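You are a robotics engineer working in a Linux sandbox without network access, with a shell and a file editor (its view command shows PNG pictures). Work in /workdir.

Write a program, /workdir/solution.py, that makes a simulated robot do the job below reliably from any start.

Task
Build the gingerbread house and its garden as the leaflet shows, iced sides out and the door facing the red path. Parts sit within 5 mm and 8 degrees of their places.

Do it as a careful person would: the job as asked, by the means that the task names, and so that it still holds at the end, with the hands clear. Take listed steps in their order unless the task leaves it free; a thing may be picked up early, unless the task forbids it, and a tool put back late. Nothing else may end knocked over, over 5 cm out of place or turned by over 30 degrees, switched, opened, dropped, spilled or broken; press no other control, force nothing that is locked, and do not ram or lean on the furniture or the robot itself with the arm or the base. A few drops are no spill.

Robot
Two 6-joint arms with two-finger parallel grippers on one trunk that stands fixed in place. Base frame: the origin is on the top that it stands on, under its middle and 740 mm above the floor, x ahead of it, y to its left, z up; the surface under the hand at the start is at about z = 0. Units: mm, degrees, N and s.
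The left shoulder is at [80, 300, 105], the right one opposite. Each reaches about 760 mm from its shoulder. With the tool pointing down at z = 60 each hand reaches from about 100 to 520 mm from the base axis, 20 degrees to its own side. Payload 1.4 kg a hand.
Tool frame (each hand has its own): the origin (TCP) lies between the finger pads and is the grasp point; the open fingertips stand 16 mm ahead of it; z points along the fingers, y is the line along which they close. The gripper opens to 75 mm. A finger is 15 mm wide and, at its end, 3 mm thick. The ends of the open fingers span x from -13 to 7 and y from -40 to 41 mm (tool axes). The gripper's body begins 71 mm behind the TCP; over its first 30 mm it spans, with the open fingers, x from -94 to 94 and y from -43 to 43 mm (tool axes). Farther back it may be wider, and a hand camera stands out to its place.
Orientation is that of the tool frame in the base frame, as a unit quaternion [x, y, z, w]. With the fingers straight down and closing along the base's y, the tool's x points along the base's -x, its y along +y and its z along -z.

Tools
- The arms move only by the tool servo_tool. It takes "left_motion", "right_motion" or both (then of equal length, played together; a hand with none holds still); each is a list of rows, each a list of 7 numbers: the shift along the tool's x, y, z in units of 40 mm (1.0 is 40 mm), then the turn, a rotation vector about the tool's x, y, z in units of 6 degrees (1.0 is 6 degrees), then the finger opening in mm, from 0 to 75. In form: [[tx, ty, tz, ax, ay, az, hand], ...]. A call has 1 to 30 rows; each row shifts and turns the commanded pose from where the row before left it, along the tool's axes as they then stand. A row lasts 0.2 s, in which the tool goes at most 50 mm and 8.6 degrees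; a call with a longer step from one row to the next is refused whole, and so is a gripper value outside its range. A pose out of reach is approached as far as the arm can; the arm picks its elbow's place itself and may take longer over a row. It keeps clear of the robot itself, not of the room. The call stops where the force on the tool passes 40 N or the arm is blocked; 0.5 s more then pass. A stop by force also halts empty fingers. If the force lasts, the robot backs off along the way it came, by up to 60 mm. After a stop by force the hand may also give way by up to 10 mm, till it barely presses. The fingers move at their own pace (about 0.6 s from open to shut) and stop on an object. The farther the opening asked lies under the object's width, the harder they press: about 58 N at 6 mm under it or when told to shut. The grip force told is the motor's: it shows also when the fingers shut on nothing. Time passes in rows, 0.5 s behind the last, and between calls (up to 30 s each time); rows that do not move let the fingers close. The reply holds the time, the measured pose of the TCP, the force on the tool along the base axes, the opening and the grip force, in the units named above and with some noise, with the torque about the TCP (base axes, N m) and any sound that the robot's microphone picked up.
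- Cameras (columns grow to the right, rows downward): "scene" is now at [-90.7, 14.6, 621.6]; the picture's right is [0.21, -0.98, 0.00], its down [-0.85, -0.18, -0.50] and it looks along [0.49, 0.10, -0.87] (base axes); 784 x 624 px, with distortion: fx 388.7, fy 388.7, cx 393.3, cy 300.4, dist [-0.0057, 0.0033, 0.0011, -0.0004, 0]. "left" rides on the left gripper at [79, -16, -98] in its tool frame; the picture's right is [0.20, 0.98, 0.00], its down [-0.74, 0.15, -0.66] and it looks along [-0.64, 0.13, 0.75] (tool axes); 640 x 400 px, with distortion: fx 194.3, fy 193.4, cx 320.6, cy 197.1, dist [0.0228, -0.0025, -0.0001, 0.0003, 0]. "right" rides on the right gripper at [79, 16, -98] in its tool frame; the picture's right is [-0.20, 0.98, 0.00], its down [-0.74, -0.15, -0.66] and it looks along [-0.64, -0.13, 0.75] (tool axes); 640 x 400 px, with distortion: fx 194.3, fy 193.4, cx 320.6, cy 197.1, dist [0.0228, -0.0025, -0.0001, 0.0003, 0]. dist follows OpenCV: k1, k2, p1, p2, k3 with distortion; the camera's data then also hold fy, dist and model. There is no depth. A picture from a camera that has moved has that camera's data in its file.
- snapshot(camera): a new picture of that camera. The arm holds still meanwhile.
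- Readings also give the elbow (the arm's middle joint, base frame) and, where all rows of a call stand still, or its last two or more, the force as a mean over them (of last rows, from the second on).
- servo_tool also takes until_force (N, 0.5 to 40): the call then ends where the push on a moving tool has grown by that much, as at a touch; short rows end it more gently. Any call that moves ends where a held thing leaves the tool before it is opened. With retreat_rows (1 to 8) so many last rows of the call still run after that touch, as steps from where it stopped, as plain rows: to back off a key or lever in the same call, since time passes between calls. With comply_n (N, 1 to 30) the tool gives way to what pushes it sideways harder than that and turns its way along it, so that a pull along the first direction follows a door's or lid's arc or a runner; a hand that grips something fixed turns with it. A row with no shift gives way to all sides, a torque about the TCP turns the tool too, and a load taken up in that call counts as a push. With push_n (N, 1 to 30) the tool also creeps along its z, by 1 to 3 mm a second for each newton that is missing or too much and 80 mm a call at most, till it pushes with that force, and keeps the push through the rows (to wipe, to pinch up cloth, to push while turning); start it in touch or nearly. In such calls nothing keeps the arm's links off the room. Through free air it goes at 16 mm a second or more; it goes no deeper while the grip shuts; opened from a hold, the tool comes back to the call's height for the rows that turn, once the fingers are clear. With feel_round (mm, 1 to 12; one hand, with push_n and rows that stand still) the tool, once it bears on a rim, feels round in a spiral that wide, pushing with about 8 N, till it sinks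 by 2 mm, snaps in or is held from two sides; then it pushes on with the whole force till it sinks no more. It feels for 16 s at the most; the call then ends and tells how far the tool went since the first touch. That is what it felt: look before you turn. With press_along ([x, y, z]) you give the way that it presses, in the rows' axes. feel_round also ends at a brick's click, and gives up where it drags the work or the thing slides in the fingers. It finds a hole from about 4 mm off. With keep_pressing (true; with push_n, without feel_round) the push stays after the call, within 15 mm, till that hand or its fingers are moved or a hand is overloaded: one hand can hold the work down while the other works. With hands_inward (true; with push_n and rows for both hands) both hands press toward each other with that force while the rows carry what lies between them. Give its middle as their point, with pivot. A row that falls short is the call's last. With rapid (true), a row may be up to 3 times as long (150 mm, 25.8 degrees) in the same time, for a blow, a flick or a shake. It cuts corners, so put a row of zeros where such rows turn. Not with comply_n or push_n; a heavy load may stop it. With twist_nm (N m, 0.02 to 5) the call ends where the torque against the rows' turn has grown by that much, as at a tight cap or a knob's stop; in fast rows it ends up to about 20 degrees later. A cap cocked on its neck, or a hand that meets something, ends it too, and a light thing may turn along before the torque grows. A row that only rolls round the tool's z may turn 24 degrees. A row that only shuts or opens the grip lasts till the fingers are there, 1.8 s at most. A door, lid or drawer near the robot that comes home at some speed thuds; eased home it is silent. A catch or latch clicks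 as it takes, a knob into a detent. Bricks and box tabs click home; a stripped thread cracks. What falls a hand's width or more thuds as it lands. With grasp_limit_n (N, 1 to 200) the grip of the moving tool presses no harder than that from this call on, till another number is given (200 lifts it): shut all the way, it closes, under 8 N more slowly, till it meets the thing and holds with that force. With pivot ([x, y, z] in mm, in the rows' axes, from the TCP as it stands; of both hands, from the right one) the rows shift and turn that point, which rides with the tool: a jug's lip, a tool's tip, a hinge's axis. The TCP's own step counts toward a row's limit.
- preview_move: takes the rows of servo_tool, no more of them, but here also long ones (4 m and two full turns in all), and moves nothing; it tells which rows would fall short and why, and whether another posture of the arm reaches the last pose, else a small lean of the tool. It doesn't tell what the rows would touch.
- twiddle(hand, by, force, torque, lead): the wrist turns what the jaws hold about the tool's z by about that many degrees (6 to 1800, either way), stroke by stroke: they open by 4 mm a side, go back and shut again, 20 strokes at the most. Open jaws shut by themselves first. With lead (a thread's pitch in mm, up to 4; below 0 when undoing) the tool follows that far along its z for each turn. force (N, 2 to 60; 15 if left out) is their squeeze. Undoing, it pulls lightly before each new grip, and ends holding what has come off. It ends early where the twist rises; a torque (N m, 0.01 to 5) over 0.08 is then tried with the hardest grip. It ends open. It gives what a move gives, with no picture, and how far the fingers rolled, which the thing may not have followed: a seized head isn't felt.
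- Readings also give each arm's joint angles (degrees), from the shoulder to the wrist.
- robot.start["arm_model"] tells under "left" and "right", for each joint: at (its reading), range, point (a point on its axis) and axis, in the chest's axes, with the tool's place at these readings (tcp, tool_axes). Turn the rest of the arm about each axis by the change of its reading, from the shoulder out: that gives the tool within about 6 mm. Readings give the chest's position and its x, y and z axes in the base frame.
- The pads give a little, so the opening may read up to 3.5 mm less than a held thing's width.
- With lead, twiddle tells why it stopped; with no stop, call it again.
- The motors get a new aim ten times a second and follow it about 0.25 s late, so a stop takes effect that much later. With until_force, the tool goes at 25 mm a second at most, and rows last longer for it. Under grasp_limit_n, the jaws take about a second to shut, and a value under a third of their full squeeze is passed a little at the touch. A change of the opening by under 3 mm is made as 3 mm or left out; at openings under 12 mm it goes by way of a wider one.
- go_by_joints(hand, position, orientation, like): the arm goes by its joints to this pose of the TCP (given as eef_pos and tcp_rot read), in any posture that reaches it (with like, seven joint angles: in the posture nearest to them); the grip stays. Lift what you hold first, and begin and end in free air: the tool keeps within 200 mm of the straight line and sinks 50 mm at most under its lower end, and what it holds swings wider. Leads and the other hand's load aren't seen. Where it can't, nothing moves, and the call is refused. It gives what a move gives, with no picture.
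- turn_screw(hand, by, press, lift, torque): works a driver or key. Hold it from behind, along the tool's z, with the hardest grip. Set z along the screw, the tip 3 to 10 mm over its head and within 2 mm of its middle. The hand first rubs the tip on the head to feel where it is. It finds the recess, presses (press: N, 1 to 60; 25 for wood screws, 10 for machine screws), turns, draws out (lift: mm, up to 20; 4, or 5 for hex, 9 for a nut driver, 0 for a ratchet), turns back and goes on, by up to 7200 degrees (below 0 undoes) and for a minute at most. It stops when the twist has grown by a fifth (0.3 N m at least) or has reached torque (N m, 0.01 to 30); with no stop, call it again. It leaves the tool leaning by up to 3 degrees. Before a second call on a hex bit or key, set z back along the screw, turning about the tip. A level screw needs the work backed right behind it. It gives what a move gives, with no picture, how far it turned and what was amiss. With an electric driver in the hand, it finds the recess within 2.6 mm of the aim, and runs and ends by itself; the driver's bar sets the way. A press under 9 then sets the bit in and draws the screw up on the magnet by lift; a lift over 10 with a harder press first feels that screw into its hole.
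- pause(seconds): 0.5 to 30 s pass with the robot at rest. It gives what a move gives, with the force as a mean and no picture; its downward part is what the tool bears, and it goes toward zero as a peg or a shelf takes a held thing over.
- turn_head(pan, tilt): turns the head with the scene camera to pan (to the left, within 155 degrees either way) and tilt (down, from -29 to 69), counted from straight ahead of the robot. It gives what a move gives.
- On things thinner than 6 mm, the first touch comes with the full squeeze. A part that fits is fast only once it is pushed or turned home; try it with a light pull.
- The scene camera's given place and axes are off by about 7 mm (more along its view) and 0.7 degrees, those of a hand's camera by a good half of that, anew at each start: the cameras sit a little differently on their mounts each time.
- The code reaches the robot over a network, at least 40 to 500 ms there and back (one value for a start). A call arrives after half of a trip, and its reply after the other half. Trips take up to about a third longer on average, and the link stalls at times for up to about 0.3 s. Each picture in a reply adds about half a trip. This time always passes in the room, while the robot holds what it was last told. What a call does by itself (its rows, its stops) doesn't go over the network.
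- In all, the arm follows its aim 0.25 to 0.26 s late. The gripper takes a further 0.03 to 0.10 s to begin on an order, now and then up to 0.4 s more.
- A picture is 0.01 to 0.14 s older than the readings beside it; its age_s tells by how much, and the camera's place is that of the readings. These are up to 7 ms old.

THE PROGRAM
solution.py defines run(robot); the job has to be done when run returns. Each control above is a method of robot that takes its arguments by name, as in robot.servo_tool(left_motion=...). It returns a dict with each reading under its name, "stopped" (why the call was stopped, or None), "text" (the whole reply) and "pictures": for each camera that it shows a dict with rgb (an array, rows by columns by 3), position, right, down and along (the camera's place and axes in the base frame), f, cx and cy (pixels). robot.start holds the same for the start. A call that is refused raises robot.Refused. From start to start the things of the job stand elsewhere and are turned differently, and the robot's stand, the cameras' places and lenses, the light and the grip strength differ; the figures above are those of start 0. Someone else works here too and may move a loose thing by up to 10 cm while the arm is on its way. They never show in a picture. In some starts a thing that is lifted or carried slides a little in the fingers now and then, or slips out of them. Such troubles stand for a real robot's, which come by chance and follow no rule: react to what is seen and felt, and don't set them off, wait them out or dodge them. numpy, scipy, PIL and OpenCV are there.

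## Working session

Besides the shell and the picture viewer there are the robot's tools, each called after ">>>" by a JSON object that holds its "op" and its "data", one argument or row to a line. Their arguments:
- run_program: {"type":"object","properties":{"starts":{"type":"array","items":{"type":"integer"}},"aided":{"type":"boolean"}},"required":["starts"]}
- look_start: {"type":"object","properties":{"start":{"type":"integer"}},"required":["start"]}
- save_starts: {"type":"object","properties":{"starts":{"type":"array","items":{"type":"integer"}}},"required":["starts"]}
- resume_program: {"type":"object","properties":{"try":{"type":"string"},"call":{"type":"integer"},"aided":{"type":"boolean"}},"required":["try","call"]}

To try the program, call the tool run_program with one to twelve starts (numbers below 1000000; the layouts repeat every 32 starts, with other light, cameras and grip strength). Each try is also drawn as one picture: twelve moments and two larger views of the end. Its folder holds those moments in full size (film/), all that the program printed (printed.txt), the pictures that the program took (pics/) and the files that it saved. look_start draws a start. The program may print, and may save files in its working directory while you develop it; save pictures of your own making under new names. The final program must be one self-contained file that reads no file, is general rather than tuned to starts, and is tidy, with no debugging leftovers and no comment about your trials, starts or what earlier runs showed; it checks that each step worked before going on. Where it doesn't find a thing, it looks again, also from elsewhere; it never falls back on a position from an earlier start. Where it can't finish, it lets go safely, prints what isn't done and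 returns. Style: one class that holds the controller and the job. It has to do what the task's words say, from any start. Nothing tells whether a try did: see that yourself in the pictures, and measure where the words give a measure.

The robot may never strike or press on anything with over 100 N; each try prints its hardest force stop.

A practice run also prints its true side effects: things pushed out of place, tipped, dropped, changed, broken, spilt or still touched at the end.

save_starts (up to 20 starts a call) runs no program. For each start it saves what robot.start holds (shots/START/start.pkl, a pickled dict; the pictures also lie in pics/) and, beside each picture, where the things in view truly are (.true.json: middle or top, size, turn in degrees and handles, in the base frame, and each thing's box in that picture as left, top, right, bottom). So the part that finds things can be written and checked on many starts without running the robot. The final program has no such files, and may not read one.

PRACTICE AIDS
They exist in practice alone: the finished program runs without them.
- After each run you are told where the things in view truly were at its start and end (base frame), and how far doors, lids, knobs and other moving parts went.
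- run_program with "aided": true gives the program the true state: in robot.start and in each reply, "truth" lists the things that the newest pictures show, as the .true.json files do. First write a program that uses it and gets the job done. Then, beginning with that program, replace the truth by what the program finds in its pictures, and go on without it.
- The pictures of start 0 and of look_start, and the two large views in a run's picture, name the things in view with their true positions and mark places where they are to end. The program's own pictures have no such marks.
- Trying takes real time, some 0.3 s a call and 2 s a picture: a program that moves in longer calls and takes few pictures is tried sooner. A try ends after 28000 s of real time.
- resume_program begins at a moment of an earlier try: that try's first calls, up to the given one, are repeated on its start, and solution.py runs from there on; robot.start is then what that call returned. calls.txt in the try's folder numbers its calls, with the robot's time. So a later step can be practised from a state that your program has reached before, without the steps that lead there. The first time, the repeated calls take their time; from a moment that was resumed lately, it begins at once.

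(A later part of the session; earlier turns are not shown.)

```bash
cd /workdir; cat src/1_geometry.py; cat src/2_shapes.py
```

```text
"""Builds the gingerbread house and its garden.

Every thing has a shape, and one Kalman filter holds the poses of all things together with the errors of the
arms and cameras. Pictures feed it by fitting the shapes' edges. Units: mm and degrees; twists are in radians.
"""
import itertools
from types import SimpleNamespace as Record

import cv2
import numpy as np
from scipy.spatial.transform import Rotation

UP = np.array([0.0, 0.0, 1.0])
DEGREE = np.pi / 180


# ---------------------------------------------------------------- poses (4 x 4 matrices, or stacks of them)

def spin(axis, degrees):
    angle = np.radians(np.asarray(degrees, float))
    i, j = {"x": (1, 2), "y": (2, 0), "z": (0, 1)}[axis]
    pose = np.zeros(angle.shape + (4, 4)) + np.eye(4)
    pose[..., i, i] = pose[..., j, j] = np.cos(angle)
    pose[..., j, i], pose[..., i, j] = np.sin(angle), -np.sin(angle)
    return pose


def shift(x, y, z):
    offset = np.stack(np.broadcast_arrays(x, y, z), -1)
    pose = np.zeros(offset.shape[:-1] + (4, 4)) + np.eye(4)
    pose[..., :3, 3] = offset
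    return pose


def inverse(pose):
    return np.linalg.inv(pose)


def apply(pose, points):
    return points @ np.swapaxes(pose[..., :3, :3], -1, -2) + pose[..., None, :3, 3]


def from_twist(twist):
    pose = shift(*twist[:3])
    pose[:3, :3] = Rotation.from_rotvec(twist[3:]).as_matrix()
    return pose


def to_twist(pose):
    return np.r_[pose[:3, 3], Rotation.from_matrix(pose[:3, :3]).as_rotvec()]


def adjoint(pose):
    matrix = np.kron(np.eye(2), pose[:3, :3])
    matrix[:3, 3:] = np.cross(pose[:3, 3], pose[:3, :3].T).T
    return matrix


def length(vectors):
    return np.linalg.norm(vectors, axis=-1)


def unit(vectors):
    return vectors / (length(vectors)[..., None] + 1e-12)


def dot(a, b):
    return (a * b).sum(-1)


def spread(mm, degrees):
    """Standard deviations of a twist."""
    return np.r_[np.broadcast_to(mm, 3), np.broadcast_to(degrees, 3) * DEGREE]


def mismatch(a, b):
    """Distance and angle between two poses."""
    twist = to_twist(inverse(a) @ b)
    return length(twist[:3]), length(twist[3:]) / DEGREE


def aligned(vector):
    """The least rotation that takes z to the vector."""
    axis = np.cross(UP, vector)
    angle = np.arctan2(length(axis), vector[2])
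    return from_twist(np.r_[0, 0, 0, unit(axis + [1e-9, 0, 0]) * angle])


# ---------------------------------------------------------------- the arms

SIDES = {"left": 1, "right": -1}
UPPER_ARM, FOREARM, ELBOW_BEND, WRIST, TOOL_OFFSET, TOOL_LENGTH = 264.0, 252.3, 13.77, 74.0, 44.06, 166.3
JOINT_LOW = np.array([-148.0, -88, 2, -88, -88, -118])
JOINT_HIGH = np.array([148.0, 118, 175, 88, 88, 118])
JOINT_AXES = (2, 1, 1, 1, 0, 2)
CAMERA_MOUNTS = {"left": from_twist(np.r_[78.0, -16.7, -98.1, np.radians([-34.35, -27.97, 74.73])]),
                 "right": from_twist(np.r_[78.0, 16.7, -98.1, np.radians([-29.47, -36.26, 96.87])])}
POINT_DOWN = spin("y", 180)


def link_frames(side, joints):
    """The frames of the six links and of the tool."""
    pan, shoulder, elbow, pitch, yaw, roll = np.moveaxis(joints, -1, 0)
    steps = (shift(60, 300 * side, 105) @ spin("z", pan), shift(20, 0, 0) @ spin("y", shoulder),
             shift(0, 0, UPPER_ARM) @ spin("y", elbow - ELBOW_BEND),
             shift(0, 0, FOREARM) @ spin("y", pitch + ELBOW_BEND),
             shift(0, 0, WRIST) @ spin("x", yaw), spin("z", roll), shift(TOOL_OFFSET, 0, TOOL_LENGTH))
    return list(itertools.accumulate(steps, np.matmul))


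def tool_pose(side, joints):
    return link_frames(side, joints)[-1]


def solve_joints(side, pose):
    """Joint angles for tool poses; out of reach the elbow comes out straighter than it can be."""
    wrist = pose[..., :3, :] @ [-TOOL_OFFSET, 0, -TOOL_LENGTH, 1] - [60, 300 * side, 105]
    pan = np.degrees(np.arctan2(wrist[..., 1], wrist[..., 0]))
    hand = spin("z", -pan) @ pose
    lean = np.degrees(np.arctan2(hand[..., 0, 2], hand[..., 2, 2])) % 360
    yaw = -np.degrees(np.arcsin(np.clip(hand[..., 1, 2], -1, 1)))
    roll = np.degrees(np.arctan2(hand[..., 1, 0], hand[..., 1, 1]))
    out = length(wrist[..., :2]) - 20 - WRIST * np.sin(lean * DEGREE)
    up = wrist[..., 2] - WRIST * np.cos(lean * DEGREE)
    cosine = (out ** 2 + up ** 2 - UPPER_ARM ** 2 - FOREARM ** 2) / (2 * UPPER_ARM * FOREARM)
    bend = np.arccos(np.clip(cosine, -1, 1))
    shoulder = np.degrees(np.arctan2(out, up) - np.arctan2(FOREARM * np.sin(bend), UPPER_ARM + FOREARM * np.cos(bend)))
    elbow = np.degrees(bend) + ELBOW_BEND
    return np.stack([pan, shoulder, elbow, lean - shoulder - elbow, yaw, roll], -1)


def joint_room(joints):
    """Degrees to the nearest joint limit, counting a nearly straight elbow as one."""
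    room = np.minimum(joints - JOINT_LOW, JOINT_HIGH - joints).min(-1)
    return np.minimum(room, joints[..., 2] - ELBOW_BEND - 12)


def joint_twists(side, joints):
    """The twist of the tool in the base frame for one degree of each joint (6 x 6)."""
    frames = link_frames(side, joints)
    axes = np.array([frame[:3, k] for frame, k in zip(frames, JOINT_AXES)]) * DEGREE
    return np.c_[np.cross([frame[:3, 3] for frame in frames[:6]], axes), axes].T


def gravity_torques(side, joints):
    frames = link_frames(side, joints)
    masses = ((1, 1.5, (0, 0, 132)), (2, 1.0, (0, 0, 126)), (3, 0.45, (0, 0, 37)), (4, 0.4, (0, 0, 0)),
              (5, 0.7, (9, 0, 71)))
    torques = np.zeros(6)
    for link, mass, centre in masses:
        for j in range(link + 1):
            lever = (frames[link] @ np.r_[centre, 1])[:3] - frames[j][:3, 3]
            torques[j] -= 0.00981 * mass * np.cross(lever, UP) @ frames[j][:3, JOINT_AXES[j]]
    return torques


def read_joints(hand, reply):
    """Joint angles from a reply, refined by the more finely given tool position."""
    side, given = SIDES[hand], reply[hand + "_joint angles"]
    joints = np.array([-side * given[0], given[1], given[3], given[4], -side * (given[5] - 90), -side * given[6]])
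    position = tool_pose(side, joints)[:3, 3]
    slope = (adjoint(shift(*-position)) @ joint_twists(side, joints))[:3]
    return joints + slope.T @ np.linalg.solve(slope @ slope.T + 4 * np.eye(3), reply[hand + "_eef_pos"] - position)


# Cross-sections of a finger: z, rear x, inner and outer distance from the pad's plane. Its front lies at x = 7.
FINGER = np.array([[16, -8, 0, 2.6], [-12, -33, 0, 7.2], [-30, -54, 1.5, 15.5], [-50, -88, 3, 24.8], [-66, -94, 4.5, 24.8]])
FINGER_FRONT = 7.0


def finger_balls():
    """Balls (x, y from the pad's plane, z, radius) that fill one finger."""
    balls = []
    for z in (14.7, 11, 6.5, 1, -5.5, -13, -22, -33, -46, -58):
        rear, outer = (np.interp(-z, -FINGER[:, 0], FINGER[:, k]) for k in (1, 3))
        radius = outer / 2
        count = int((FINGER_FRONT - rear - 2 * radius) / max(1.2 * radius, 4.5)) + 2
        balls += [(x, radius, z, radius) for x in np.linspace(rear + radius, FINGER_FRONT - radius, count)]
    return np.array(balls)


def body_balls(side):
    """Balls (x, y, z, radius) that fill the gripper's housing, its motor and its camera."""
    balls = [(x, y, -78, 7) for x in np.linspace(-87, 4, 9) for y in np.linspace(-36, 36, 7)]
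    balls += [(x, y, -65, 7) for x in np.linspace(-87, 4, 9) for y in (-29, 29)]
    balls += [(3, y, -65, 7) for y in np.linspace(-20, 20, 5)]
    balls += [(x, y, -94, 12) for x in (-80, -4) for y in (-24, -8, 8, 24)]
    balls += [(-TOOL_OFFSET, 0, z, 34) for z in (-105, -125, -145, -166)]
    balls += [(x, -16 * side, -114, 14) for x in (5, 25, 45, 65)]
    balls += [(86, -16 * side + y, -107, 19) for y in (-6, 6)]
    return np.array(balls, float)


FINGER_BALLS = finger_balls()
BODY_BALLS = {side: body_balls(side) for side in (1, -1)}
LINK_BALLS = ((0, np.array([[10.0, 0, -10, 52], [0, 0, -60, 48]])),
              (1, np.array([[0.0, 0, z, 42] for z in np.linspace(40, 230, 6)] + [[0, 0, UPPER_ARM, 55]])),
              (2, np.array([[x, 0.0, z, 42] for x, z in zip(np.linspace(-45, -5, 6), np.linspace(40, 215, 6))])),
              (3, np.array([[0.0, 0, z, 44] for z in (0, 37, 74)])))
POLE_BALLS = np.array([[0.0, 0, z, 32] for z in range(0, 560, 40)] + [[0, 0, -10, 52]])
BASE_BALLS = np.array([[x, 300 * side + y, -6.0, 12] for side in (1, -1) for x in (35, 55, 75, 88)
                       for y in range(-90, 91, 15)])


def hand_balls(side, opening):
    finger = FINGER_BALLS + [0, opening / 2, 0, 0]
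    return np.vstack([finger, finger * [1, -1, 1, 1], BODY_BALLS[side]])


def carried(pose, balls):
    centres = apply(pose, balls[:, :3])
    return np.concatenate([centres, np.broadcast_to(balls[:, 3:], centres.shape[:-1] + (1,))], -1)


def link_balls(side, joints):
    frames = link_frames(side, joints)
    return np.concatenate([carried(frames[link], balls) for link, balls in LINK_BALLS], -2)


# ---------------------------------------------------------------- shapes

# An edge sample shows: only in silhouette; also as a fold; always as a step of colour; as a white line;
# or only in silhouette, on a round face.
OUTLINE, FOLD, MARK, LINE, ROUND = range(5)
EDGE = np.dtype([("point", float, 3), ("along", float, 3), ("face", float, 3), ("flank", float, 3),
                 ("out", float, 3), ("kind", int), ("colour", int), ("step", float)])
# Weights on log red, green and blue whose sum is higher inside a thing of that colour than around it.
CONTRASTS = {"white": (0, 0, 0.6), "black": (-0.25, -0.25, -0.25), "wood": (0.3, 0.3, 0.3), "ginger": (2, -2, 0),
             "green": (-1, 1, 0), "red": (1, -1, 0), "orange": (1.6, -0.9, -0.5), "yellow": (-0.6, 1.5, -0.8),
             "purple": (0, -0.8, 0.8), "pink": (0, -1, 1.2)}
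CONTRAST_WEIGHTS = np.array(list(CONTRASTS.values()))
UPRIGHT = spin("x", 90)
CELL, RIM = 0.5, 16.0


def edge_samples(point, along, face, flank, kind, colour, step, out=None):
    edges = np.zeros(len(point), EDGE)
    edges["point"], edges["along"], edges["face"], edges["flank"] = point, along, face, flank
    edges["out"] = unit(edges["face"] + edges["flank"]) if out is None else out
    edges["kind"], edges["colour"], edges["step"] = kind, list(CONTRASTS).index(colour), step
    return edges


def moved_edges(pose, edges):
    edges = edges.copy()
    edges["point"] = apply(pose, edges["point"])
    for name in ("along", "face", "flank", "out"):
        edges[name] = edges[name] @ pose[:3, :3].T
    return edges


def trace(line, step, closed=True):
    """Points along a flat polyline, with their directions and right-hand normals."""
    line = np.c_[np.asarray(line, float), np.zeros(len(line))]
    points, directions = [], []
    for a, b in zip(line, np.roll(line, -1, 0) if closed else line[1:]):
        count = max(1, round(length(b - a) / step))
        points.append(a + np.outer((np.arange(count) + 0.5) / count, b - a))
        directions.append(np.tile(unit(b - a), (count, 1)))
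    return np.vstack(points), np.vstack(directions), np.cross(np.vstack(directions), UP)


def box(x, y, width, height, radius=0):
    signs = np.array([(1, 1), (-1, 1), (-1, -1), (1, -1)])
    centres = [x, y] + signs * [width / 2 - radius, height / 2 - radius]
    if not radius:
        return centres
    return np.vstack([arc(*centre, radius, 90 * k, 90 * k + 90, 5) for k, centre in enumerate(centres)])


def arc(x, y, radius, start=0, end=345, count=24):
    angles = np.radians(np.linspace(start, end, count))
    return np.c_[x + radius * np.cos(angles), y + radius * np.sin(angles)]


def mirrored(half):
    """The whole outline from its right half, given from the bottom up."""
    half = np.asarray(half, float)
    return np.vstack([half, (half * [-1, 1])[::-1][half[::-1, 0] > 0]])


def distance_field(outline, holes=()):
    corner = outline.min(0) - RIM
    size = np.ceil((outline.max(0) + RIM - corner) / CELL).astype(int)
    mask = np.zeros(size[::-1], np.uint8)
    for value, line in [(1, outline)] + [(0, hole) for hole in holes]:
        cv2.fillPoly(mask, [np.round((line - corner) / CELL * 16).astype(np.int32)], value, shift=4)
    inside, outside = (cv2.distanceTransform(m, cv2.DIST_L2, 5) for m in (mask, 1 - mask))
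    return corner, (outside - np.maximum(inside - 1, 0)) * CELL


def prism(outline, low, high, colour, holes=(), bevel=0.0, step=2.0):
    """An outline drawn out along z. With a bevel, the holes' upper rims are chamfered and dark inside."""
    edges = []
    for line in [outline] + ([] if bevel else [hole[::-1] for hole in holes]):
        points, along, out = trace(line, step)
        edges += [edge_samples(points + UP * z, along, UP * sign, out, FOLD, colour, step)
                  for z, sign in ((high, 1), (low, -1))]
        corners = np.c_[line, np.zeros(len(line))]
        after = np.cross(unit(np.roll(corners, -1, 0) - corners), UP)
        before = np.roll(after, 1, 0)
        sharp = np.cross(before, after)[:, 2] > 0.5
        count = max(2, round((high - low) / step))
        edges += [edge_samples(corners[sharp] + UP * z, UP, before[sharp], after[sharp], FOLD, colour, step)
                  for z in np.linspace(low + 1.2, high - 1.2, count)]
    for hole in holes if bevel else ():
        points, along, out = trace(hole[::-1], step)
        slope = unit(out + UP)
        edges += [edge_samples(points + UP * high - out * bevel, along, UP, slope, OUTLINE, colour, step),
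                  edge_samples(points + UP * (high - bevel), along, slope, out, MARK, colour, step, out)]
    corner, field = distance_field(outline, holes)
    return [Record(frame=np.eye(4), corner=corner, field=field, span=(low, high))], np.concatenate(edges)


def lathe(profile, colour):
    """A profile of (radius, z), given from the bottom up, turned about z."""
    profile = np.asarray(profile, float)
    points, along, out = trace(profile, 2.0, closed=False)
    normals = np.cross(unit(np.diff(np.c_[profile, np.zeros(len(profile))], axis=0)), UP)
    rims = np.c_[profile, np.zeros(len(profile))][1:-1]
    kinds = np.where(dot(normals[:-1], normals[1:]) < 0.8, FOLD, ROUND)
    side = edge_samples(points, along, out @ spin("y", 7.5)[:3, :3], out @ spin("y", -7.5)[:3, :3], ROUND, colour, 2.0)
    rings = edge_samples(rims, UP, normals[:-1], normals[1:], kinds, colour, rims[:, 0] * 15 * DEGREE)
    edges = [moved_edges(spin("z", angle) @ UPRIGHT, np.concatenate([side, rings])) for angle in range(0, 360, 15)]
    corner, field = distance_field(mirrored(profile))
    return [Record(frame=np.eye(4), corner=corner, field=field, span=None)], np.concatenate(edges)


def icing(lines, z):
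    """White lines on the face at z, which looks away from z = 0."""
    traces = [trace(line, 2.5, closed=False) for line in lines]
    face = UP * np.sign(z)
    return [], np.concatenate([edge_samples(p + UP * z, t, face, face, LINE, "white", 2.5, n) for p, t, n in traces])


def shape(*pieces, frame=np.eye(4)):
    """Joins pieces (solids, edges), all moved by frame."""
    solids = [Record(**{**vars(solid), "frame": solid.frame @ inverse(frame)}) for piece in pieces for solid in piece[0]]
    edges = moved_edges(frame, np.concatenate([piece[1] for piece in pieces]))
    body = edges["point"][edges["kind"] != LINE]
    hull = body[np.sort(np.unique(np.round(body / 6), axis=0, return_index=True)[1])]
    return Record(solids=solids, edges=edges, hull=hull, low=body.min(0), high=body.max(0))


def surface_distance(form, points):
    """Signed distance of points, given in the shape's frame, from its surface."""
    nearest = np.full(points.shape[:-1], np.inf)
    for solid in form.solids:
        local = apply(solid.frame, points)
        flat = local[..., :2] if solid.span else np.stack([length(local[..., :2]), local[..., 2]], -1)
        cells = (flat - solid.corner) / CELL
        inner = np.clip(cells, 0, np.array(solid.field.shape[::-1]) - 1)
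        index = (inner + 0.5).astype(int)
        distance = solid.field[index[..., 1], index[..., 0]] + length(cells - inner) * CELL
        if solid.span:
            beyond = np.maximum(solid.span[0] - local[..., 2], local[..., 2] - solid.span[1])
            distance = np.where((distance > 0) & (beyond > 0), np.hypot(distance, beyond), np.maximum(distance, beyond))
        nearest = np.minimum(nearest, distance)
    return nearest


def blocks_sight(form, eye, points, depth):
    """Which points the shape hides from the eye (all in its frame); the sight line has to run that deep in it."""
    rays = eye - points
    reach = length(rays)
    rays = rays / reach[:, None] + 1e-9
    ends = (np.stack([form.low - 1, form.high + 1])[:, None] - points) / rays
    enter, leave = np.maximum(ends.min(0).max(1), 1.8), np.minimum(ends.max(0).min(1), reach)
    crossing = np.flatnonzero(enter < leave)
    hidden = np.zeros(len(points), bool)
    if len(crossing):
        ranges = np.linspace(enter[crossing], leave[crossing], 14)
        hidden[crossing] = surface_distance(form, points[crossing] + ranges[..., None] * rays[crossing]).min(0) < -depth
    return hidden


def window(x, z, size):
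    h = size / 2
    return [[(x + k, z - h), (x + k, z + h)] for k in (-h, 0, h)] + [[(x - h, z + k), (x + h, z + k)] for k in (-h, 0, h)]


def plate(half, colour, lines=(), both_sides=True):
    """A biscuit standing in the x-z plane with its shoulders at z = 0; its iced side looks along -y."""
    iced = [icing(lines, z) for z in ((3.3, -3.3) if both_sides else (3.3,)) if len(lines)]
    return shape(prism(mirrored(half), -3, 3, colour), *iced, frame=UPRIGHT)


def jaw_shape(opening):
    """The edges of both fingers' front halves, in the tool frame."""
    z, rear, inner, outer = FINGER[:4].T
    front = np.full(4, FINGER_FRONT)
    corners = [np.c_[x, y + opening / 2, z] for x, y in ((rear, inner), (front, inner), (front, outer), (rear, outer))]
    edges = []
    for k in range(3):
        ring = [corner[k:k + 2] for corner in corners]
        normals = [unit(np.cross(b[0] - a[0], a[0] - a[1])) for a, b in zip(ring, ring[1:] + ring[:1])]
        for j in range(3):
            points = np.linspace(*ring[j], 14)[1:-1]
            edges.append(edge_samples(points, unit(points[1] - points[0]), normals[j - 1], normals[j], OUTLINE, "black", 2))
    tip = np.linspace(corners[1][0], corners[2][0], 5)[1:-1]
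    edges = np.concatenate(edges + [edge_samples(tip, (0, 1, 0), UP, (1, 0, 0), FOLD, "black", 2)])
    return shape(([], edges), ([], moved_edges(np.diag([1.0, -1, 1, 1]), edges)))


TAB, PEG = 11.0, 11.0
BOARD_TOP, TRAY_TOP = 18.0, 16.0
RIDGE, PEG_FROM_RIDGE = 115.0, 47.0
GABLE_X, WALL_X, WALL_Y, FRONT_X = (88.9, -30.0), 29.45, 51.7, -88.9
TREE_X, TREE_Y, FENCE_Y = -50.7, 106.5, 52.4
LOLLIPOP_HOLES = {"orange": (76.5, 108.0), "red": (21.7, 108.1)}
GUMDROP_HOLES = {"green": (84.0, -110.1), "purple": (44.1, -110.1), "yellow": (4.2, -110.1)}
BALL, LOLLIPOP_TIP, GUMDROP_HALF = 12.4, 55.6, 14.0


def board_shape():
    slots = [box(x, 0, 7.6, 72) for x in GABLE_X] + [box(FRONT_X, 0, 7.6, 22)]
    for s in (1, -1):
        slots += [box(WALL_X, s * WALL_Y, 62, 7.6), box(TREE_X, s * TREE_Y, 7.6, 26), box(FRONT_X, s * FENCE_Y, 7.6, 36)]
    slots += [arc(x, y, 3.3, 0, 330, 12) for x, y in LOLLIPOP_HOLES.values()]
    slots += [arc(x, y, 9.5) for x, y in GUMDROP_HOLES.values()]
    solids, edges = prism(box(0, 0, 212, 276, 15), -BOARD_TOP, 0, "white", slots, bevel=1.0, step=2.5)
    rim = np.maximum(np.abs(edges["point"][:, 0]) - 100, np.abs(edges["point"][:, 1]) - 130) > 0
    edges["kind"][rim], edges["step"][rim] = OUTLINE, 0.8
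    stripes = [trace(box(x, 0, 9, 18), 3) for x in (-46, -60, -74)]
    path = np.concatenate([edge_samples(p, t, UP, UP, MARK, "red", 3, n) for p, t, n in stripes])
    return shape((solids, edges), ([], path))


def gable_shape(windows, door):
    peg = [(8.3, 0), (8.3, 7), (6, PEG), (-6, PEG), (-8.3, 7), (-8.3, 0)]
    peg = [(0.7071 * (PEG_FROM_RIDGE + a + b), RIDGE - 0.7071 * (PEG_FROM_RIDGE + a - b)) for a, b in peg]
    half = [(35, -TAB), (35, 0), (55, 0), (55, RIDGE - 55), *peg, (0, RIDGE)]
    lines = [line for spot in windows for line in window(*spot)]
    if door:
        lines.append([(15, 3), *arc(0, 29, 15, 0, 180, 7), (-15, 3)])
    return plate(half, "ginger", lines, both_sides=False)


def roof_shape():
    """Lies in the x-y plane with its long side along y, and its knob's foot at the origin."""
    y = np.linspace(-72, 72, 61)
    waves = [np.c_[s * (x + 2.7 * np.cos(y * 2 * np.pi / 19.3)), y] for x in (18.8, 36) for s in (1, -1)]
    return shape(prism(box(0, 0, 94, 158), -6, 0, "ginger", [box(0, s * 59.5, 18, 9) for s in (1, -1)], step=3),
                 lathe([(0, -1), (11, -1), (11, 17.5), (10.2, 18.6), (0, 18.6)], "pink"), icing(waves, 0.3))


def lollipop_shape(colour):
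    """Stands along z, with the middle of its ball at the origin."""
    return shape(lathe(arc(0, 0, BALL, -90, 90, 13).clip([0, -99]), colour),
                 lathe([(0, -LOLLIPOP_TIP), (2.5, -LOLLIPOP_TIP), (2.5, -BALL), (0, -BALL)], "white"))


def gumdrop_shape(colour):
    return shape(lathe([(0, -14), (7.6, -14), (8.5, -13), (8.5, 5), (8.0, 9), (6.6, 12.2), (4.5, 13.6), (0, 14)], colour))


def boughs(*spots):
    return [[(x - 4.5, z + 1.3), (x, z - 1.3), (x + 4.5, z + 1.3)] for x, z in spots]


SHAPES = {
    "board": board_shape(),
    "tray": shape(prism(box(0, 0, 300, 256, 10), -TRAY_TOP, 0, "wood", step=8)),
    "wall": plate([(30, -TAB), (30, 0), (55.5, 0), (55.5, 59)], "ginger",
                  window(25, 29, 22.5) + window(-25, 29, 22.5), both_sides=False),
    "back gable": gable_shape([(0, 37, 30)], door=False),
    "front gable": gable_shape([(0, 71, 17), (34, 31, 17), (-34, 31, 17)], door=True),
    "lower tree": plate([(12, -TAB), (12, 0), (28, 0), (28, 5), (19, 21.6), (22.3, 21.6), (13.3, 42), (16.3, 42),
                         (11, 58.3), (5.7, 58.3), (4.1, 54.5), (4.1, 30)], "green", boughs((12, 27.5), (-12, 27.5))),
    "upper tree": plate([(4.1, 30.8), (4.1, 3), (6, 0), (28, 0), (28, 6), (18.6, 22.3), (22.3, 22.3), (13.3, 42.7),
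                         (16.5, 42.7), (7.8, 62.3), (10.3, 62.3), (0, 82)], "green",
                        boughs((12, 27.8), (-12, 27.8), (0, 67))),
    "fence": plate([(17, -TAB), (17, 0), (24, 0), (24, 26), (18, 34.3), (12, 26.5), (6, 34.3), (0, 26.5)], "ginger",
                   [[(x, 4), (x, 28.5)] for x in (-18, -6, 6, 18)] + [[(-22, 14), (22, 14)]]),
    "man": plate([(10, -TAB), (10, 0), (15.5, 0), (15.5, 4), (9.3, 19), (9.3, 24), (17.5, 23.5), (20, 28), (17, 33.5),
                  *arc(0, 44.5, 9.2, -50, 90, 8).clip([0, 0])], "ginger"),
    "roof": roof_shape(),
    "candy stick": shape(lathe([(0, -75), (4.5, -75), (6, -73), (6, 73), (4.5, 75), (0, 75)], "white")),
    **{colour + " lollipop": lollipop_shape(colour) for colour in LOLLIPOP_HOLES},
    **{colour + " gumdrop": gumdrop_shape(colour) for colour in GUMDROP_HOLES},
}
```

```bash
cd /workdir; cat src/3_vision.py; cat src/5_filter.py; cat dev/mk.py dev/viz.py dev/t1.py
```

```text
# ---------------------------------------------------------------- pictures

CHANNEL_MIX = np.array([[0.33, 0.33, 0.33], [1.3, -1.3, 0], [0, 0.5, -0.5]], np.float32)


def make_view(picture, camera):
    image = cv2.GaussianBlur(np.asarray(picture["rgb"], np.float32), (0, 0), 0.6)
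    focal = np.array([picture["f"], picture.get("fy", picture["f"])])
    return Record(camera=camera, image=image, log=np.log(cv2.GaussianBlur(image, (0, 0), 0.6) + 12), maps={},
                  focal=focal, centre=np.array([picture["cx"], picture["cy"]]),
                  distortion=np.asarray(picture.get("dist", np.zeros(5)), float))


def picture_pose(picture):
    pose = shift(*picture["position"])
    pose[:3, :3] = Rotation.from_matrix(np.transpose([picture[k] for k in ("right", "down", "along")])).as_matrix()
    return pose


def project(view, points):
    x, y = np.moveaxis(np.clip(points[..., :2] / np.maximum(points[..., 2:], 1e-3), -2.4, 2.4), -1, 0)
    k1, k2, p1, p2, k3 = view.distortion
    r = x * x + y * y
    gain = 1 + r * (k1 + r * (k2 + r * k3))
    bent = [x * gain + 2 * p1 * x * y + p2 * (r + 2 * x * x), y * gain + p1 * (r + 2 * y * y) + 2 * p2 * x * y]
    return np.stack(bent, -1) * view.focal + view.centre


def sight_lines(view, pixels):
    matrix = np.array([[view.focal[0], 0, view.centre[0]], [0, view.focal[1], view.centre[1]], [0, 0, 1]])
    flat = cv2.undistortPoints(np.asarray(pixels, float).reshape(-1, 1, 2), matrix, view.distortion).reshape(-1, 2)
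    return np.c_[flat, np.ones(len(flat))]


def in_picture(view, points, border=5):
    pixels = project(view, points)
    inside = (pixels > border) & (pixels < np.array(view.image.shape[1::-1]) - 1 - border)
    return inside.all(-1) & (points[..., 2] > 25)


def sample(image, pixels):
    return cv2.remap(image, pixels.astype(np.float32), None, cv2.INTER_LINEAR, borderMode=cv2.BORDER_REPLICATE)


def linearise(view, pose, edges):
    """Pixels of edge samples, their outward normals, their pixels per mm, and the pixels' slopes by the twist."""
    points = apply(pose, edges["point"])
    pixels = project(view, points)
    slopes = np.stack([project(view, points + 0.1 * axis) - pixels for axis in pose[:3, :3].T], -1) / 0.1
    along, out = (np.einsum("nij,nj->ni", slopes, edges[name]) for name in ("along", "out"))
    normals = unit(along[:, ::-1] * [1, -1])
    normals *= np.where(dot(normals, out) < 0, -1, 1)[:, None]
    return pixels, normals, length(along), np.concatenate([slopes, np.cross(edges["point"][:, None], slopes)], -1)


def facing_edges(view, pose, edges, most):
    """The edge samples that a camera could see, spread evenly over the picture; silhouettes become OUTLINE."""
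    sight = inverse(pose)[:3, 3] - edges["point"]
    scale = view.focal[0] / length(sight)
    sight = unit(sight)
    face, flank, kind = dot(edges["face"], sight), dot(edges["flank"], sight), edges["kind"]
    silhouette = (face > 0) != (flank > 0)
    shows = np.select([kind == MARK, kind == LINE, kind == FOLD],
                      [face > 0.02, face * scale > 0.12, silhouette | (np.minimum(face, flank) * scale > 0.45)], silhouette)
    shows &= in_picture(view, apply(pose, edges["point"]))
    edges, sight, silhouette = edges[shows], sight[shows], silhouette[shows]
    smooth = edges["kind"] == ROUND
    edges["along"][smooth] = unit(np.cross(edges["out"][smooth], sight[smooth]))
    edges["kind"][silhouette | (edges["kind"] == MARK)] = OUTLINE
    share = np.minimum(linearise(view, pose, edges)[2] * edges["step"] / 2.5, 1)
    share *= min(1, most / (share.sum() + 1))
    return edges[np.diff(np.floor(np.cumsum(share)), prepend=0) > 0]


def gradient(image):
    return np.stack([cv2.Sobel(image, -1, 1, 0), cv2.Sobel(image, -1, 0, 1)], -1) / 8


def response_map(view, key, blur):
    """Two channels per pixel: a colour's unit gradient, the doubled direction of any edge, or white lines."""
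    if (key, blur) not in view.maps:
        if blur:
            response = cv2.GaussianBlur(response_map(view, key, 0), (0, 0), blur)
        elif key == "line":
            ridge = cv2.morphologyEx(view.log[..., 2].copy(), cv2.MORPH_TOPHAT, np.ones((7, 7), np.uint8))
            ridge = 1.3 * ridge ** 2 / (ridge ** 2 + 0.1) - 0.15
            response = np.dstack([ridge, ridge])
        elif key == "any":
            gx, gy = np.moveaxis(gradient(view.log @ CHANNEL_MIX.T), -1, 0)
            xx, yy, xy = dot(gx, gx), dot(gy, gy), dot(gx, gy)
            response = np.dstack([xx - yy, 2 * xy]) / (xx + yy + 0.05 ** 2)[..., None]
        else:
            slope = gradient(view.log @ CONTRAST_WEIGHTS[key].astype(np.float32))
            response = slope / np.sqrt(dot(slope, slope) + 0.07 ** 2)[..., None]
        view.maps[key, blur] = response
    return view.maps[key, blur]


def edge_score(view, edges, normals, pixels, blur):
    """The mean response at the pixels (guesses x samples x 2) for each guess."""
    kind = edges["kind"]
    doubled = np.c_[normals[:, 0] ** 2 - normals[:, 1] ** 2, 2 * normals[:, 0] * normals[:, 1]]
    groups = [("any", kind != LINE, 0.45 * doubled), ("line", kind == LINE, np.full_like(normals, 0.5))]
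    groups += [(c, (kind == OUTLINE) & (edges["colour"] == c), -0.7 * normals) for c in np.unique(edges["colour"])]
    score = np.zeros(len(pixels))
    for key, chosen, weights in groups:
        if chosen.any():
            values = sample(response_map(view, key, blur), pixels[:, chosen])
            score += values.reshape(len(pixels), -1) @ weights[chosen].ravel().astype(np.float32)
    return score / len(edges)


def search_edges(view, pose, root, edges, random):
    """A coarse-to-fine random search for the best state; the twist is root @ state, the prior a unit Gaussian."""
    best, elite = np.zeros(6), np.zeros((1, 6))
    blur, first = None, True
    while blur != 0.7:
        pixels, normals, _, slopes = linearise(view, pose @ from_twist(root @ best), edges)
        slopes = slopes @ root
        _, gains, axes = np.linalg.svd(np.einsum("ni,nij->nj", normals, slopes), full_matrices=False)
        gains /= np.sqrt(len(edges))
        if blur is None:
            blur = next((b for b in (5.6, 2.8, 1.4) if gains[0] > 2.2 * b), 0.7)
        else:
            blur /= 2
        for reach in (2.0, 1.0):
            width = np.minimum(0.5, reach * blur / (gains + 1e-6)) / 2 if not first else np.full(6, 1.2)
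            guesses = elite[random.integers(len(elite), size=1500 if first else 500)]
            guesses = np.vstack([elite, guesses + random.normal(size=guesses.shape) * width @ axes])
            moved = (guesses - best) @ slopes.reshape(-1, 6).T + pixels.ravel()
            scores = edge_score(view, edges, normals, moved.reshape(len(guesses), -1, 2), blur)
            elite = guesses[np.argsort(0.004 * dot(guesses, guesses) / (0.3 + blur) - scores)[:12]]
            first = False
        best = elite[0]
    return best


def measure_edges(view, edges, pixels, normals, reach):
    """Offset along its normal and strength (0 to 1) of the likeliest edge near each sample."""
    steps = np.arange(-5.5, 5.6, 0.5)
    lines = pixels[:, None] + steps[:, None] * normals[:, None]
    profile = np.mean([sample(view.image, lines + k * (normals[:, ::-1] * [1, -1])[:, None]) for k in (-1, 0, 1)], 0)
    profile = profile / (profile[:, 6:-6].mean(1, keepdims=True) + 12)
    slope = profile[:, 4:-2] - profile[:, 2:-4]
    signed = -dot(slope, CONTRAST_WEIGHTS[edges["colour"]][:, None])
    unsigned = length(slope @ CHANNEL_MIX.T)
    outline = np.maximum(signed, 0) + 0.6 * unsigned * np.clip(1.6 + signed / (0.5 * unsigned + 0.02), 0.1, 1)
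    ridge = 0.5 * (profile[:, 3:-3] - (profile[:, :-6] + profile[:, 6:]) / 2)[..., 1:].mean(-1)
    kind = edges["kind"][:, None]
    response = np.select([kind == OUTLINE, kind == LINE], [outline, np.maximum(ridge, 0)], 0.6 * unsigned)
    before, here, after = response[:, :-2], response[:, 1:-1], response[:, 2:]
    offsets = steps[4:-4] + 0.25 * np.clip((after - before) / np.maximum(2 * here - before - after, 1e-6), -1, 1)
    strength = here ** 2 / (here ** 2 + 0.05 ** 2) * ((here >= before) & (here > after))
    choice = np.arange(len(edges)), np.argmax(strength * here ** 0.3 * np.exp(-0.5 * (offsets / reach) ** 2), 1)
    return offsets[choice], strength[choice]


def fit_edges(view, pose, root, visible, random):
    """Fits a shape, seen at about this pose, to the picture; visible(pose) gives the edge samples in sight."""
    edges = visible(pose)
    if len(edges) < 12:
        return None
    state = search_edges(view, pose, root, edges[::len(edges) // 160 + 1], random)
    for step, reach in enumerate((2.0, 1.5, 1.2, 1.0, 1.0)):
        now = pose @ from_twist(root @ state)
        if step in (0, 2):
            edges = visible(now)
            if len(edges) < 12:
                return None
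        pixels, normals, _, slopes = linearise(view, now, edges)
        slopes = np.einsum("ni,nij->nj", normals, slopes)
        offsets, strength = measure_edges(view, edges, pixels, normals, reach)
        share = np.where(edges["kind"] == FOLD, 0.5, 1.0)
        white, change = slopes @ root, np.zeros(6)
        for _ in range(3):
            weights = share * strength / (1 + ((offsets - white @ change) / (0.6 * reach)) ** 2) ** 2
            weights *= min(1, 50 / len(edges)) / 0.4 ** 2
            information = white.T * weights @ white
            change = np.linalg.solve(information + np.eye(6), white.T @ (weights * offsets) - state)
        state = state + change
    hits = strength * np.exp(-0.5 * ((offsets - white @ change) / 0.7) ** 2)
    return Record(state=state, information=slopes.T * weights @ slopes, edges=edges, hits=hits,
                  quality=share @ hits / share.sum(), evidence=share @ (hits - 0.4) - 0.25 * state @ state)


def behind_balls(eye, points, balls):
    rays = points - eye
    centres = balls[:, :3] - eye
    nearest = np.clip(unit(rays) @ centres.T, 0, length(rays)[:, None] - 1)
    gaps = dot(centres, centres) - 2 * nearest * (unit(rays) @ centres.T) + nearest ** 2
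    return (gaps < (balls[:, 3] + 0.6) ** 2).any(1)


# ---------------------------------------------------------------- the controller and the job

# An arm's errors, per joint: offset, sag per N m, change over the range, play; then the twist of its foot.
JOINT_PLAY = np.array([0.16, 0.07, 0.07, 0.12, 0.2, 0.15])
ARM_SPREAD = np.r_[[1.2, 1.2, 1.2, 2, 2, 3.5], [0.01, 0.1, 0.2, 0.8, 2, 2], [0.3] * 6, JOINT_PLAY, spread(1.5, 0.2)]
JOINT_MIDDLE = np.array([0.0, 25, 75, 60, 0, 0])
FIT_FLOOR = np.diag(spread(0.12, 0.15) ** 2)


class Builder:
    def __init__(self, robot):
        self.robot, self.reply = robot, robot.start
        self.random = np.random.default_rng(0)
        self.covariance = np.zeros((0, 0))
        self.frames, self.things, self.arms = [], {}, {}
        for hand, side in SIDES.items():
            joints = read_joints(hand, self.reply)
            arm = self.add_frame(hand, None, ARM_SPREAD, side=side, errors=np.zeros(len(ARM_SPREAD)), joints=joints,
                                 command=joints, opening=75.0, width=75.0, held=None)
            arm.camera = self.add_frame(hand, arm, spread(2.8, 0.45), CAMERA_MOUNTS[hand], white=None)
            arm.jaws = self.add_frame("jaws", arm, spread(0.25, 0.4))
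            self.arms[hand] = arm
        self.head = self.add_frame("head", None, spread(1e-3, 1e-3))
        self.scene = self.add_frame("scene", self.head, spread((5, 5, 9), 0.7), white=None)

    # ------------------------------------------------------------ what is where

    def add_frame(self, name, parent, deviations, pose=np.eye(4), errors=None, **more):
        """Adds an arm, a camera or a thing to the filter; its error is a twist in its own frame."""
        start = len(self.covariance)
        frame = Record(name=name, parent=parent, pose=pose, errors=errors, at=slice(start, start + len(deviations)), **more)
        self.covariance = np.pad(self.covariance, (0, len(deviations)))
        self.frames.append(frame)
        self.loosen(frame, deviations)
        return frame

    def loosen(self, frame, deviations):
        self.covariance[frame.at, frame.at] += np.diag(deviations ** 2)

    def reset(self, frame, parent, pose, deviations):
        """Forgets a thing's pose and takes this one, relative to the parent."""
        frame.parent, frame.pose = parent, pose
        self.covariance[frame.at] = self.covariance[:, frame.at] = 0
        self.loosen(frame, deviations)

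    def attach(self, frame, parent):
        """Lets a thing move with another parent from now on."""
        world = self.where(frame)
        mapping = adjoint(inverse(world)) @ (self.twists(frame) - self.twists(parent))
        self.covariance[frame.at] = mapping @ self.covariance
        self.covariance[:, frame.at] = self.covariance @ mapping.T
        frame.parent, frame.pose = parent, inverse(self.where(parent)) @ world

    def error_basis(self, arm, joints):
        terms = (np.ones(6), gravity_torques(arm.side, joints), (joints - JOINT_MIDDLE) / 50, np.ones(6))
        return np.hstack([np.diag(term) for term in terms])

    def joint_error(self, arm, joints):
        return self.error_basis(arm, joints) @ arm.errors[:24]

    def where(self, frame):
        if frame is None:
            return np.eye(4)
        if frame.errors is None:
            return self.where(frame.parent) @ frame.pose
        return from_twist(frame.errors[24:]) @ tool_pose(frame.side, frame.joints + self.joint_error(frame, frame.joints))

    def twists(self, frame):
        """How each of the filter's errors moves the frame, as twists in the base frame."""
        if frame is None:
            return np.zeros((6, len(self.covariance)))
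        matrix = self.twists(frame.parent)
        if frame.errors is None:
            matrix[:, frame.at] = adjoint(self.where(frame))
        else:
            by_joint = joint_twists(frame.side, frame.joints) @ self.error_basis(frame, frame.joints)
            matrix[:, frame.at] = np.hstack([by_joint, np.eye(6)])
        return matrix

    def relative_errors(self, frame, reference):
        """How each of the filter's errors moves the frame against the reference, in the frame's axes."""
        return adjoint(inverse(self.where(frame))) @ (self.twists(frame) - self.twists(reference))

    def doubt(self, frame, reference):
        mapping = self.relative_errors(frame, reference)
        return mapping @ self.covariance @ mapping.T

    def correct(self, mapping, twist, information):
        """Takes in that the twist given by mapping is best estimated as this one, with that much new information."""
        shared = self.covariance @ mapping.T
        prior = mapping @ shared + 1e-12 * np.eye(6)
        change = shared @ np.linalg.solve(prior, twist)
        self.covariance -= shared @ np.linalg.solve(np.eye(6) + information @ prior, information) @ shared.T
        self.covariance = (self.covariance + self.covariance.T) / 2
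        for frame in self.frames:
            if frame.errors is None:
                frame.pose = frame.pose @ from_twist(change[frame.at])
            else:
                frame.errors = frame.errors + change[frame.at]

    def track_arm(self, arm, joints):
        """Takes new joint readings; the play of the joints is known less the farther they have moved."""
        kept = np.exp(-np.abs(joints - arm.joints).max() / 12)
        play = slice(arm.at.start + 18, arm.at.start + 24)
        self.covariance[play] *= kept
        self.covariance[:, play] *= kept
        self.covariance[play, play] += np.diag((1 - kept ** 2) * JOINT_PLAY ** 2)
        arm.errors[18:24] *= kept
        arm.joints = joints

    # ------------------------------------------------------------ seeing

    def known(self):
        return [thing for thing in self.things.values() if thing.found]

    def arm_balls(self, arm):
        hand = carried(self.where(arm), hand_balls(arm.side, arm.width))
        return np.vstack([hand, link_balls(arm.side, arm.joints)])

    def obstruction(self, view, thing):
        """A test for which points (base frame) are hidden by the robot or by things other than this one."""
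        eye = self.where(view.camera)[:3, 3]
        balls = np.vstack([POLE_BALLS] + [self.arm_balls(arm) for arm in self.arms.values() if arm.jaws is not thing])
        balls = balls[length(balls[:, :3] - eye) > balls[:, 3] + 45]
        others = [(other.shape, inverse(self.where(other))) for other in self.known() if other is not thing]

        def hidden(points):
            blocked = behind_balls(eye, points, balls)
            for form, local in others:
                blocked |= blocks_sight(form, (local @ np.r_[eye, 1])[:3], apply(local, points), -0.3)
            return blocked | (points[:, 2] < -2)
        return hidden

    def fit(self, view, thing, hidden=None):
        """Fits the thing's edges to the picture, within what is known of its pose; changes nothing."""
        camera, hidden = self.where(view.camera), hidden or self.obstruction(view, thing)
        root = np.linalg.cholesky(self.doubt(thing, view.camera) + 1e-12 * np.eye(6))

        def visible(pose):
            edges = facing_edges(view, pose, thing.shape.edges, 400)
            edges = edges[~blocks_sight(thing.shape, inverse(pose)[:3, 3], edges["point"], 0.6)]
            return edges[~hidden(apply(camera @ pose, edges["point"]))]

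        result = fit_edges(view, inverse(camera) @ self.where(thing), root, visible, self.random)
        if result:
            result.twist = root @ result.state
        return result

    def accept(self, view, thing, result):
        information = result.information @ np.linalg.inv(np.eye(6) + FIT_FLOOR @ result.information)
        self.correct(self.relative_errors(thing, view.camera), result.twist, information)

    def observe(self, view, thing):
        """Updates the thing from the picture. True if it was seen, False if it is missing, None if out of sight."""
        result = self.fit(view, thing)
        if result is None:
            return None
        if result.quality > 0.5:
            self.accept(view, thing, result)
        return bool(result.quality > 0.5)

    def take_view(self, camera, picture=None):
        picture = picture or self.robot.snapshot(camera=camera.name)["pictures"][camera.name]
        if camera is self.scene:
            self.head.pose = picture_pose(picture)
        else:
            arm = camera.parent
            self.track_arm(arm, solve_joints(arm.side, picture_pose(picture) @ inverse(CAMERA_MOUNTS[arm.name])))
        return make_view(picture, camera)

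    def add_thing(self, name, form):
        thing = self.add_frame(name, None, spread(1, 1), shape=SHAPES[form], form=form, found=False, placed=False)
        self.things[name] = thing
        return thing

import glob
def build(skip=()):
    s=''.join(open(f).read() for f in sorted(glob.glob('/workdir/src/[0-9]*.py')) if not any(k in f for k in skip))
    open('/workdir/dev/house.py','w').write(s)
if __name__=='__main__': build()
from house import *
from lib import sheet
import pickle, time
np.set_printoptions(precision=2,suppress=True,linewidth=170)
def dots(view,pose,res):
    return project(view,apply(pose@from_twist(res.twist),res.edges['point'])),res.hits,res.edges['kind']
def draw(rgb,D,s=2,crop=None,flip=False,gamma=.8):
    im=cv2.resize(np.asarray(rgb,np.uint8),None,fx=s,fy=s,interpolation=cv2.INTER_CUBIC); im=(255*(im/255)**gamma).astype(np.uint8)
    for px,hits,kind in D:
        for p,h,k in zip(px,hits,kind):
            c=((0,255,0) if k==0 else (0,255,255) if k==1 else (0,0,255)) if h>.45 else (255,0,255); x,y=np.round((p+.5)*s-.5).astype(int); im[max(y-1,0):y+1,max(x-1,0):x+1]=c
    if crop: x0,y0,x1,y1=crop; im=im[int(y0*s):int(y1*s),int(x0*s):int(x1*s)]
    return im[::-1,::-1] if flip else im
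import mk; mk.build()
from viz import *
st=pickle.load(open('../shots/2/start.pkl','rb')); b=Builder(Record(start=st))
def put(name,form,parent,pose,sp):
    t=b.add_thing(name,form); b.reset(t,parent,pose,sp); t.found=True; return t
flat=spread((4,4,.3),(.1,.1,1.5)); slot=spread((1.2,1,.5),(1.5,.5,1))
board=put('board','board',None,shift(327,-120,18)@spin('z',-2),spread((.3,.3,.2),(.1,.1,.3)))
tray=put('tray','tray',None,shift(343,-435,16),flat); rack=put('rack','tray',None,shift(338,175,16)@spin('z',-2),flat)
for n,f,x,y in (('l1','lower tree',114,96),('l2','lower tree',114,32),('u1','upper tree',114,-32),('u2','upper tree',114,-96),('f1','fence',38,96),('f2','fence',38,32),('man','man',38,-32)): put(n,f,tray,shift(x,y,-12*(f=='upper tree')),slot)
for n,f,y in (('fg','front gable',96),('bg','back gable',32),('w1','wall',-32),('w2','wall',-96)): put(n,f,rack,shift(85,y,0),slot*2)
put('pg','purple gumdrop',tray,shift(-38,32,14),spread(2,1)); put('gg','green gumdrop',tray,shift(-38,-32,14),spread(2,1))
put('stick','candy stick',tray,shift(-108,0,10)@spin('x',90),spread(2,1))
put('r1','roof',None,shift(161,89,25)@spin('z',31)@spin('x',-9)@shift(0,0,-6.3),spread(4,5)); put('r2','roof',None,shift(234,312,28)@spin('z',-2)@spin('x',-11)@shift(0,0,-6.3),spread(4,5))
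put('red','red lollipop',None,shift(490,-634,8)@spin('z',140-90)@spin('y',81)@shift(0,0,21.6),spread(4,6))
L=pickle.load(open('../runs/006_start2/log.pkl','rb')); ims={}
for i,l in enumerate(L):
    if l['cam']=='scene': continue
    t0=time.time(); arm=b.arms[l['cam']]
    for a in b.arms.values(): b.track_arm(a,read_joints(a.name,l['read']))
    v=b.take_view(arm.camera,l['pic']); arm.jaws.shape=jaw_shape(75); D=[]; out=[]
    ths=[arm.jaws]+sorted(b.known(),key=lambda t:(t is not board,length(b.where(t)[:3,3]-b.where(arm)[:3,3])))
    for t in ths:
        if length(b.where(t)[:3,3]-b.where(arm.camera)[:3,3])>330: continue
        r=b.fit(v,t)
        if r:
            D.append(dots(v,inverse(b.where(v.camera))@b.where(t),r)); out.append('%s %d %.2f/%.0f'%(t.name,len(r.edges),r.quality,r.state@r.state))
            if r.quality>.5: b.accept(v,t,r)
    print(i,l['cam'][0],'%.1fs'%(time.time()-t0),' | '.join(out)); ims[i]=draw(l['pic']['rgb'],D,2,(100,0,540,290),True)
for a in b.arms.values(): print(a.errors.reshape(5,6),to_twist(inverse(CAMERA_MOUNTS[a.name])@a.camera.pose)/spread(1,1),to_twist(a.jaws.pose)/spread(1,1))
for t in b.known(): print(t.name,b.where(t)[:3,3],to_twist(t.pose)/spread(1,1))
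I=[1,27,31,39,42,45]; sheet([ims[i] for i in I],'../pics/a.png',2,I)
```

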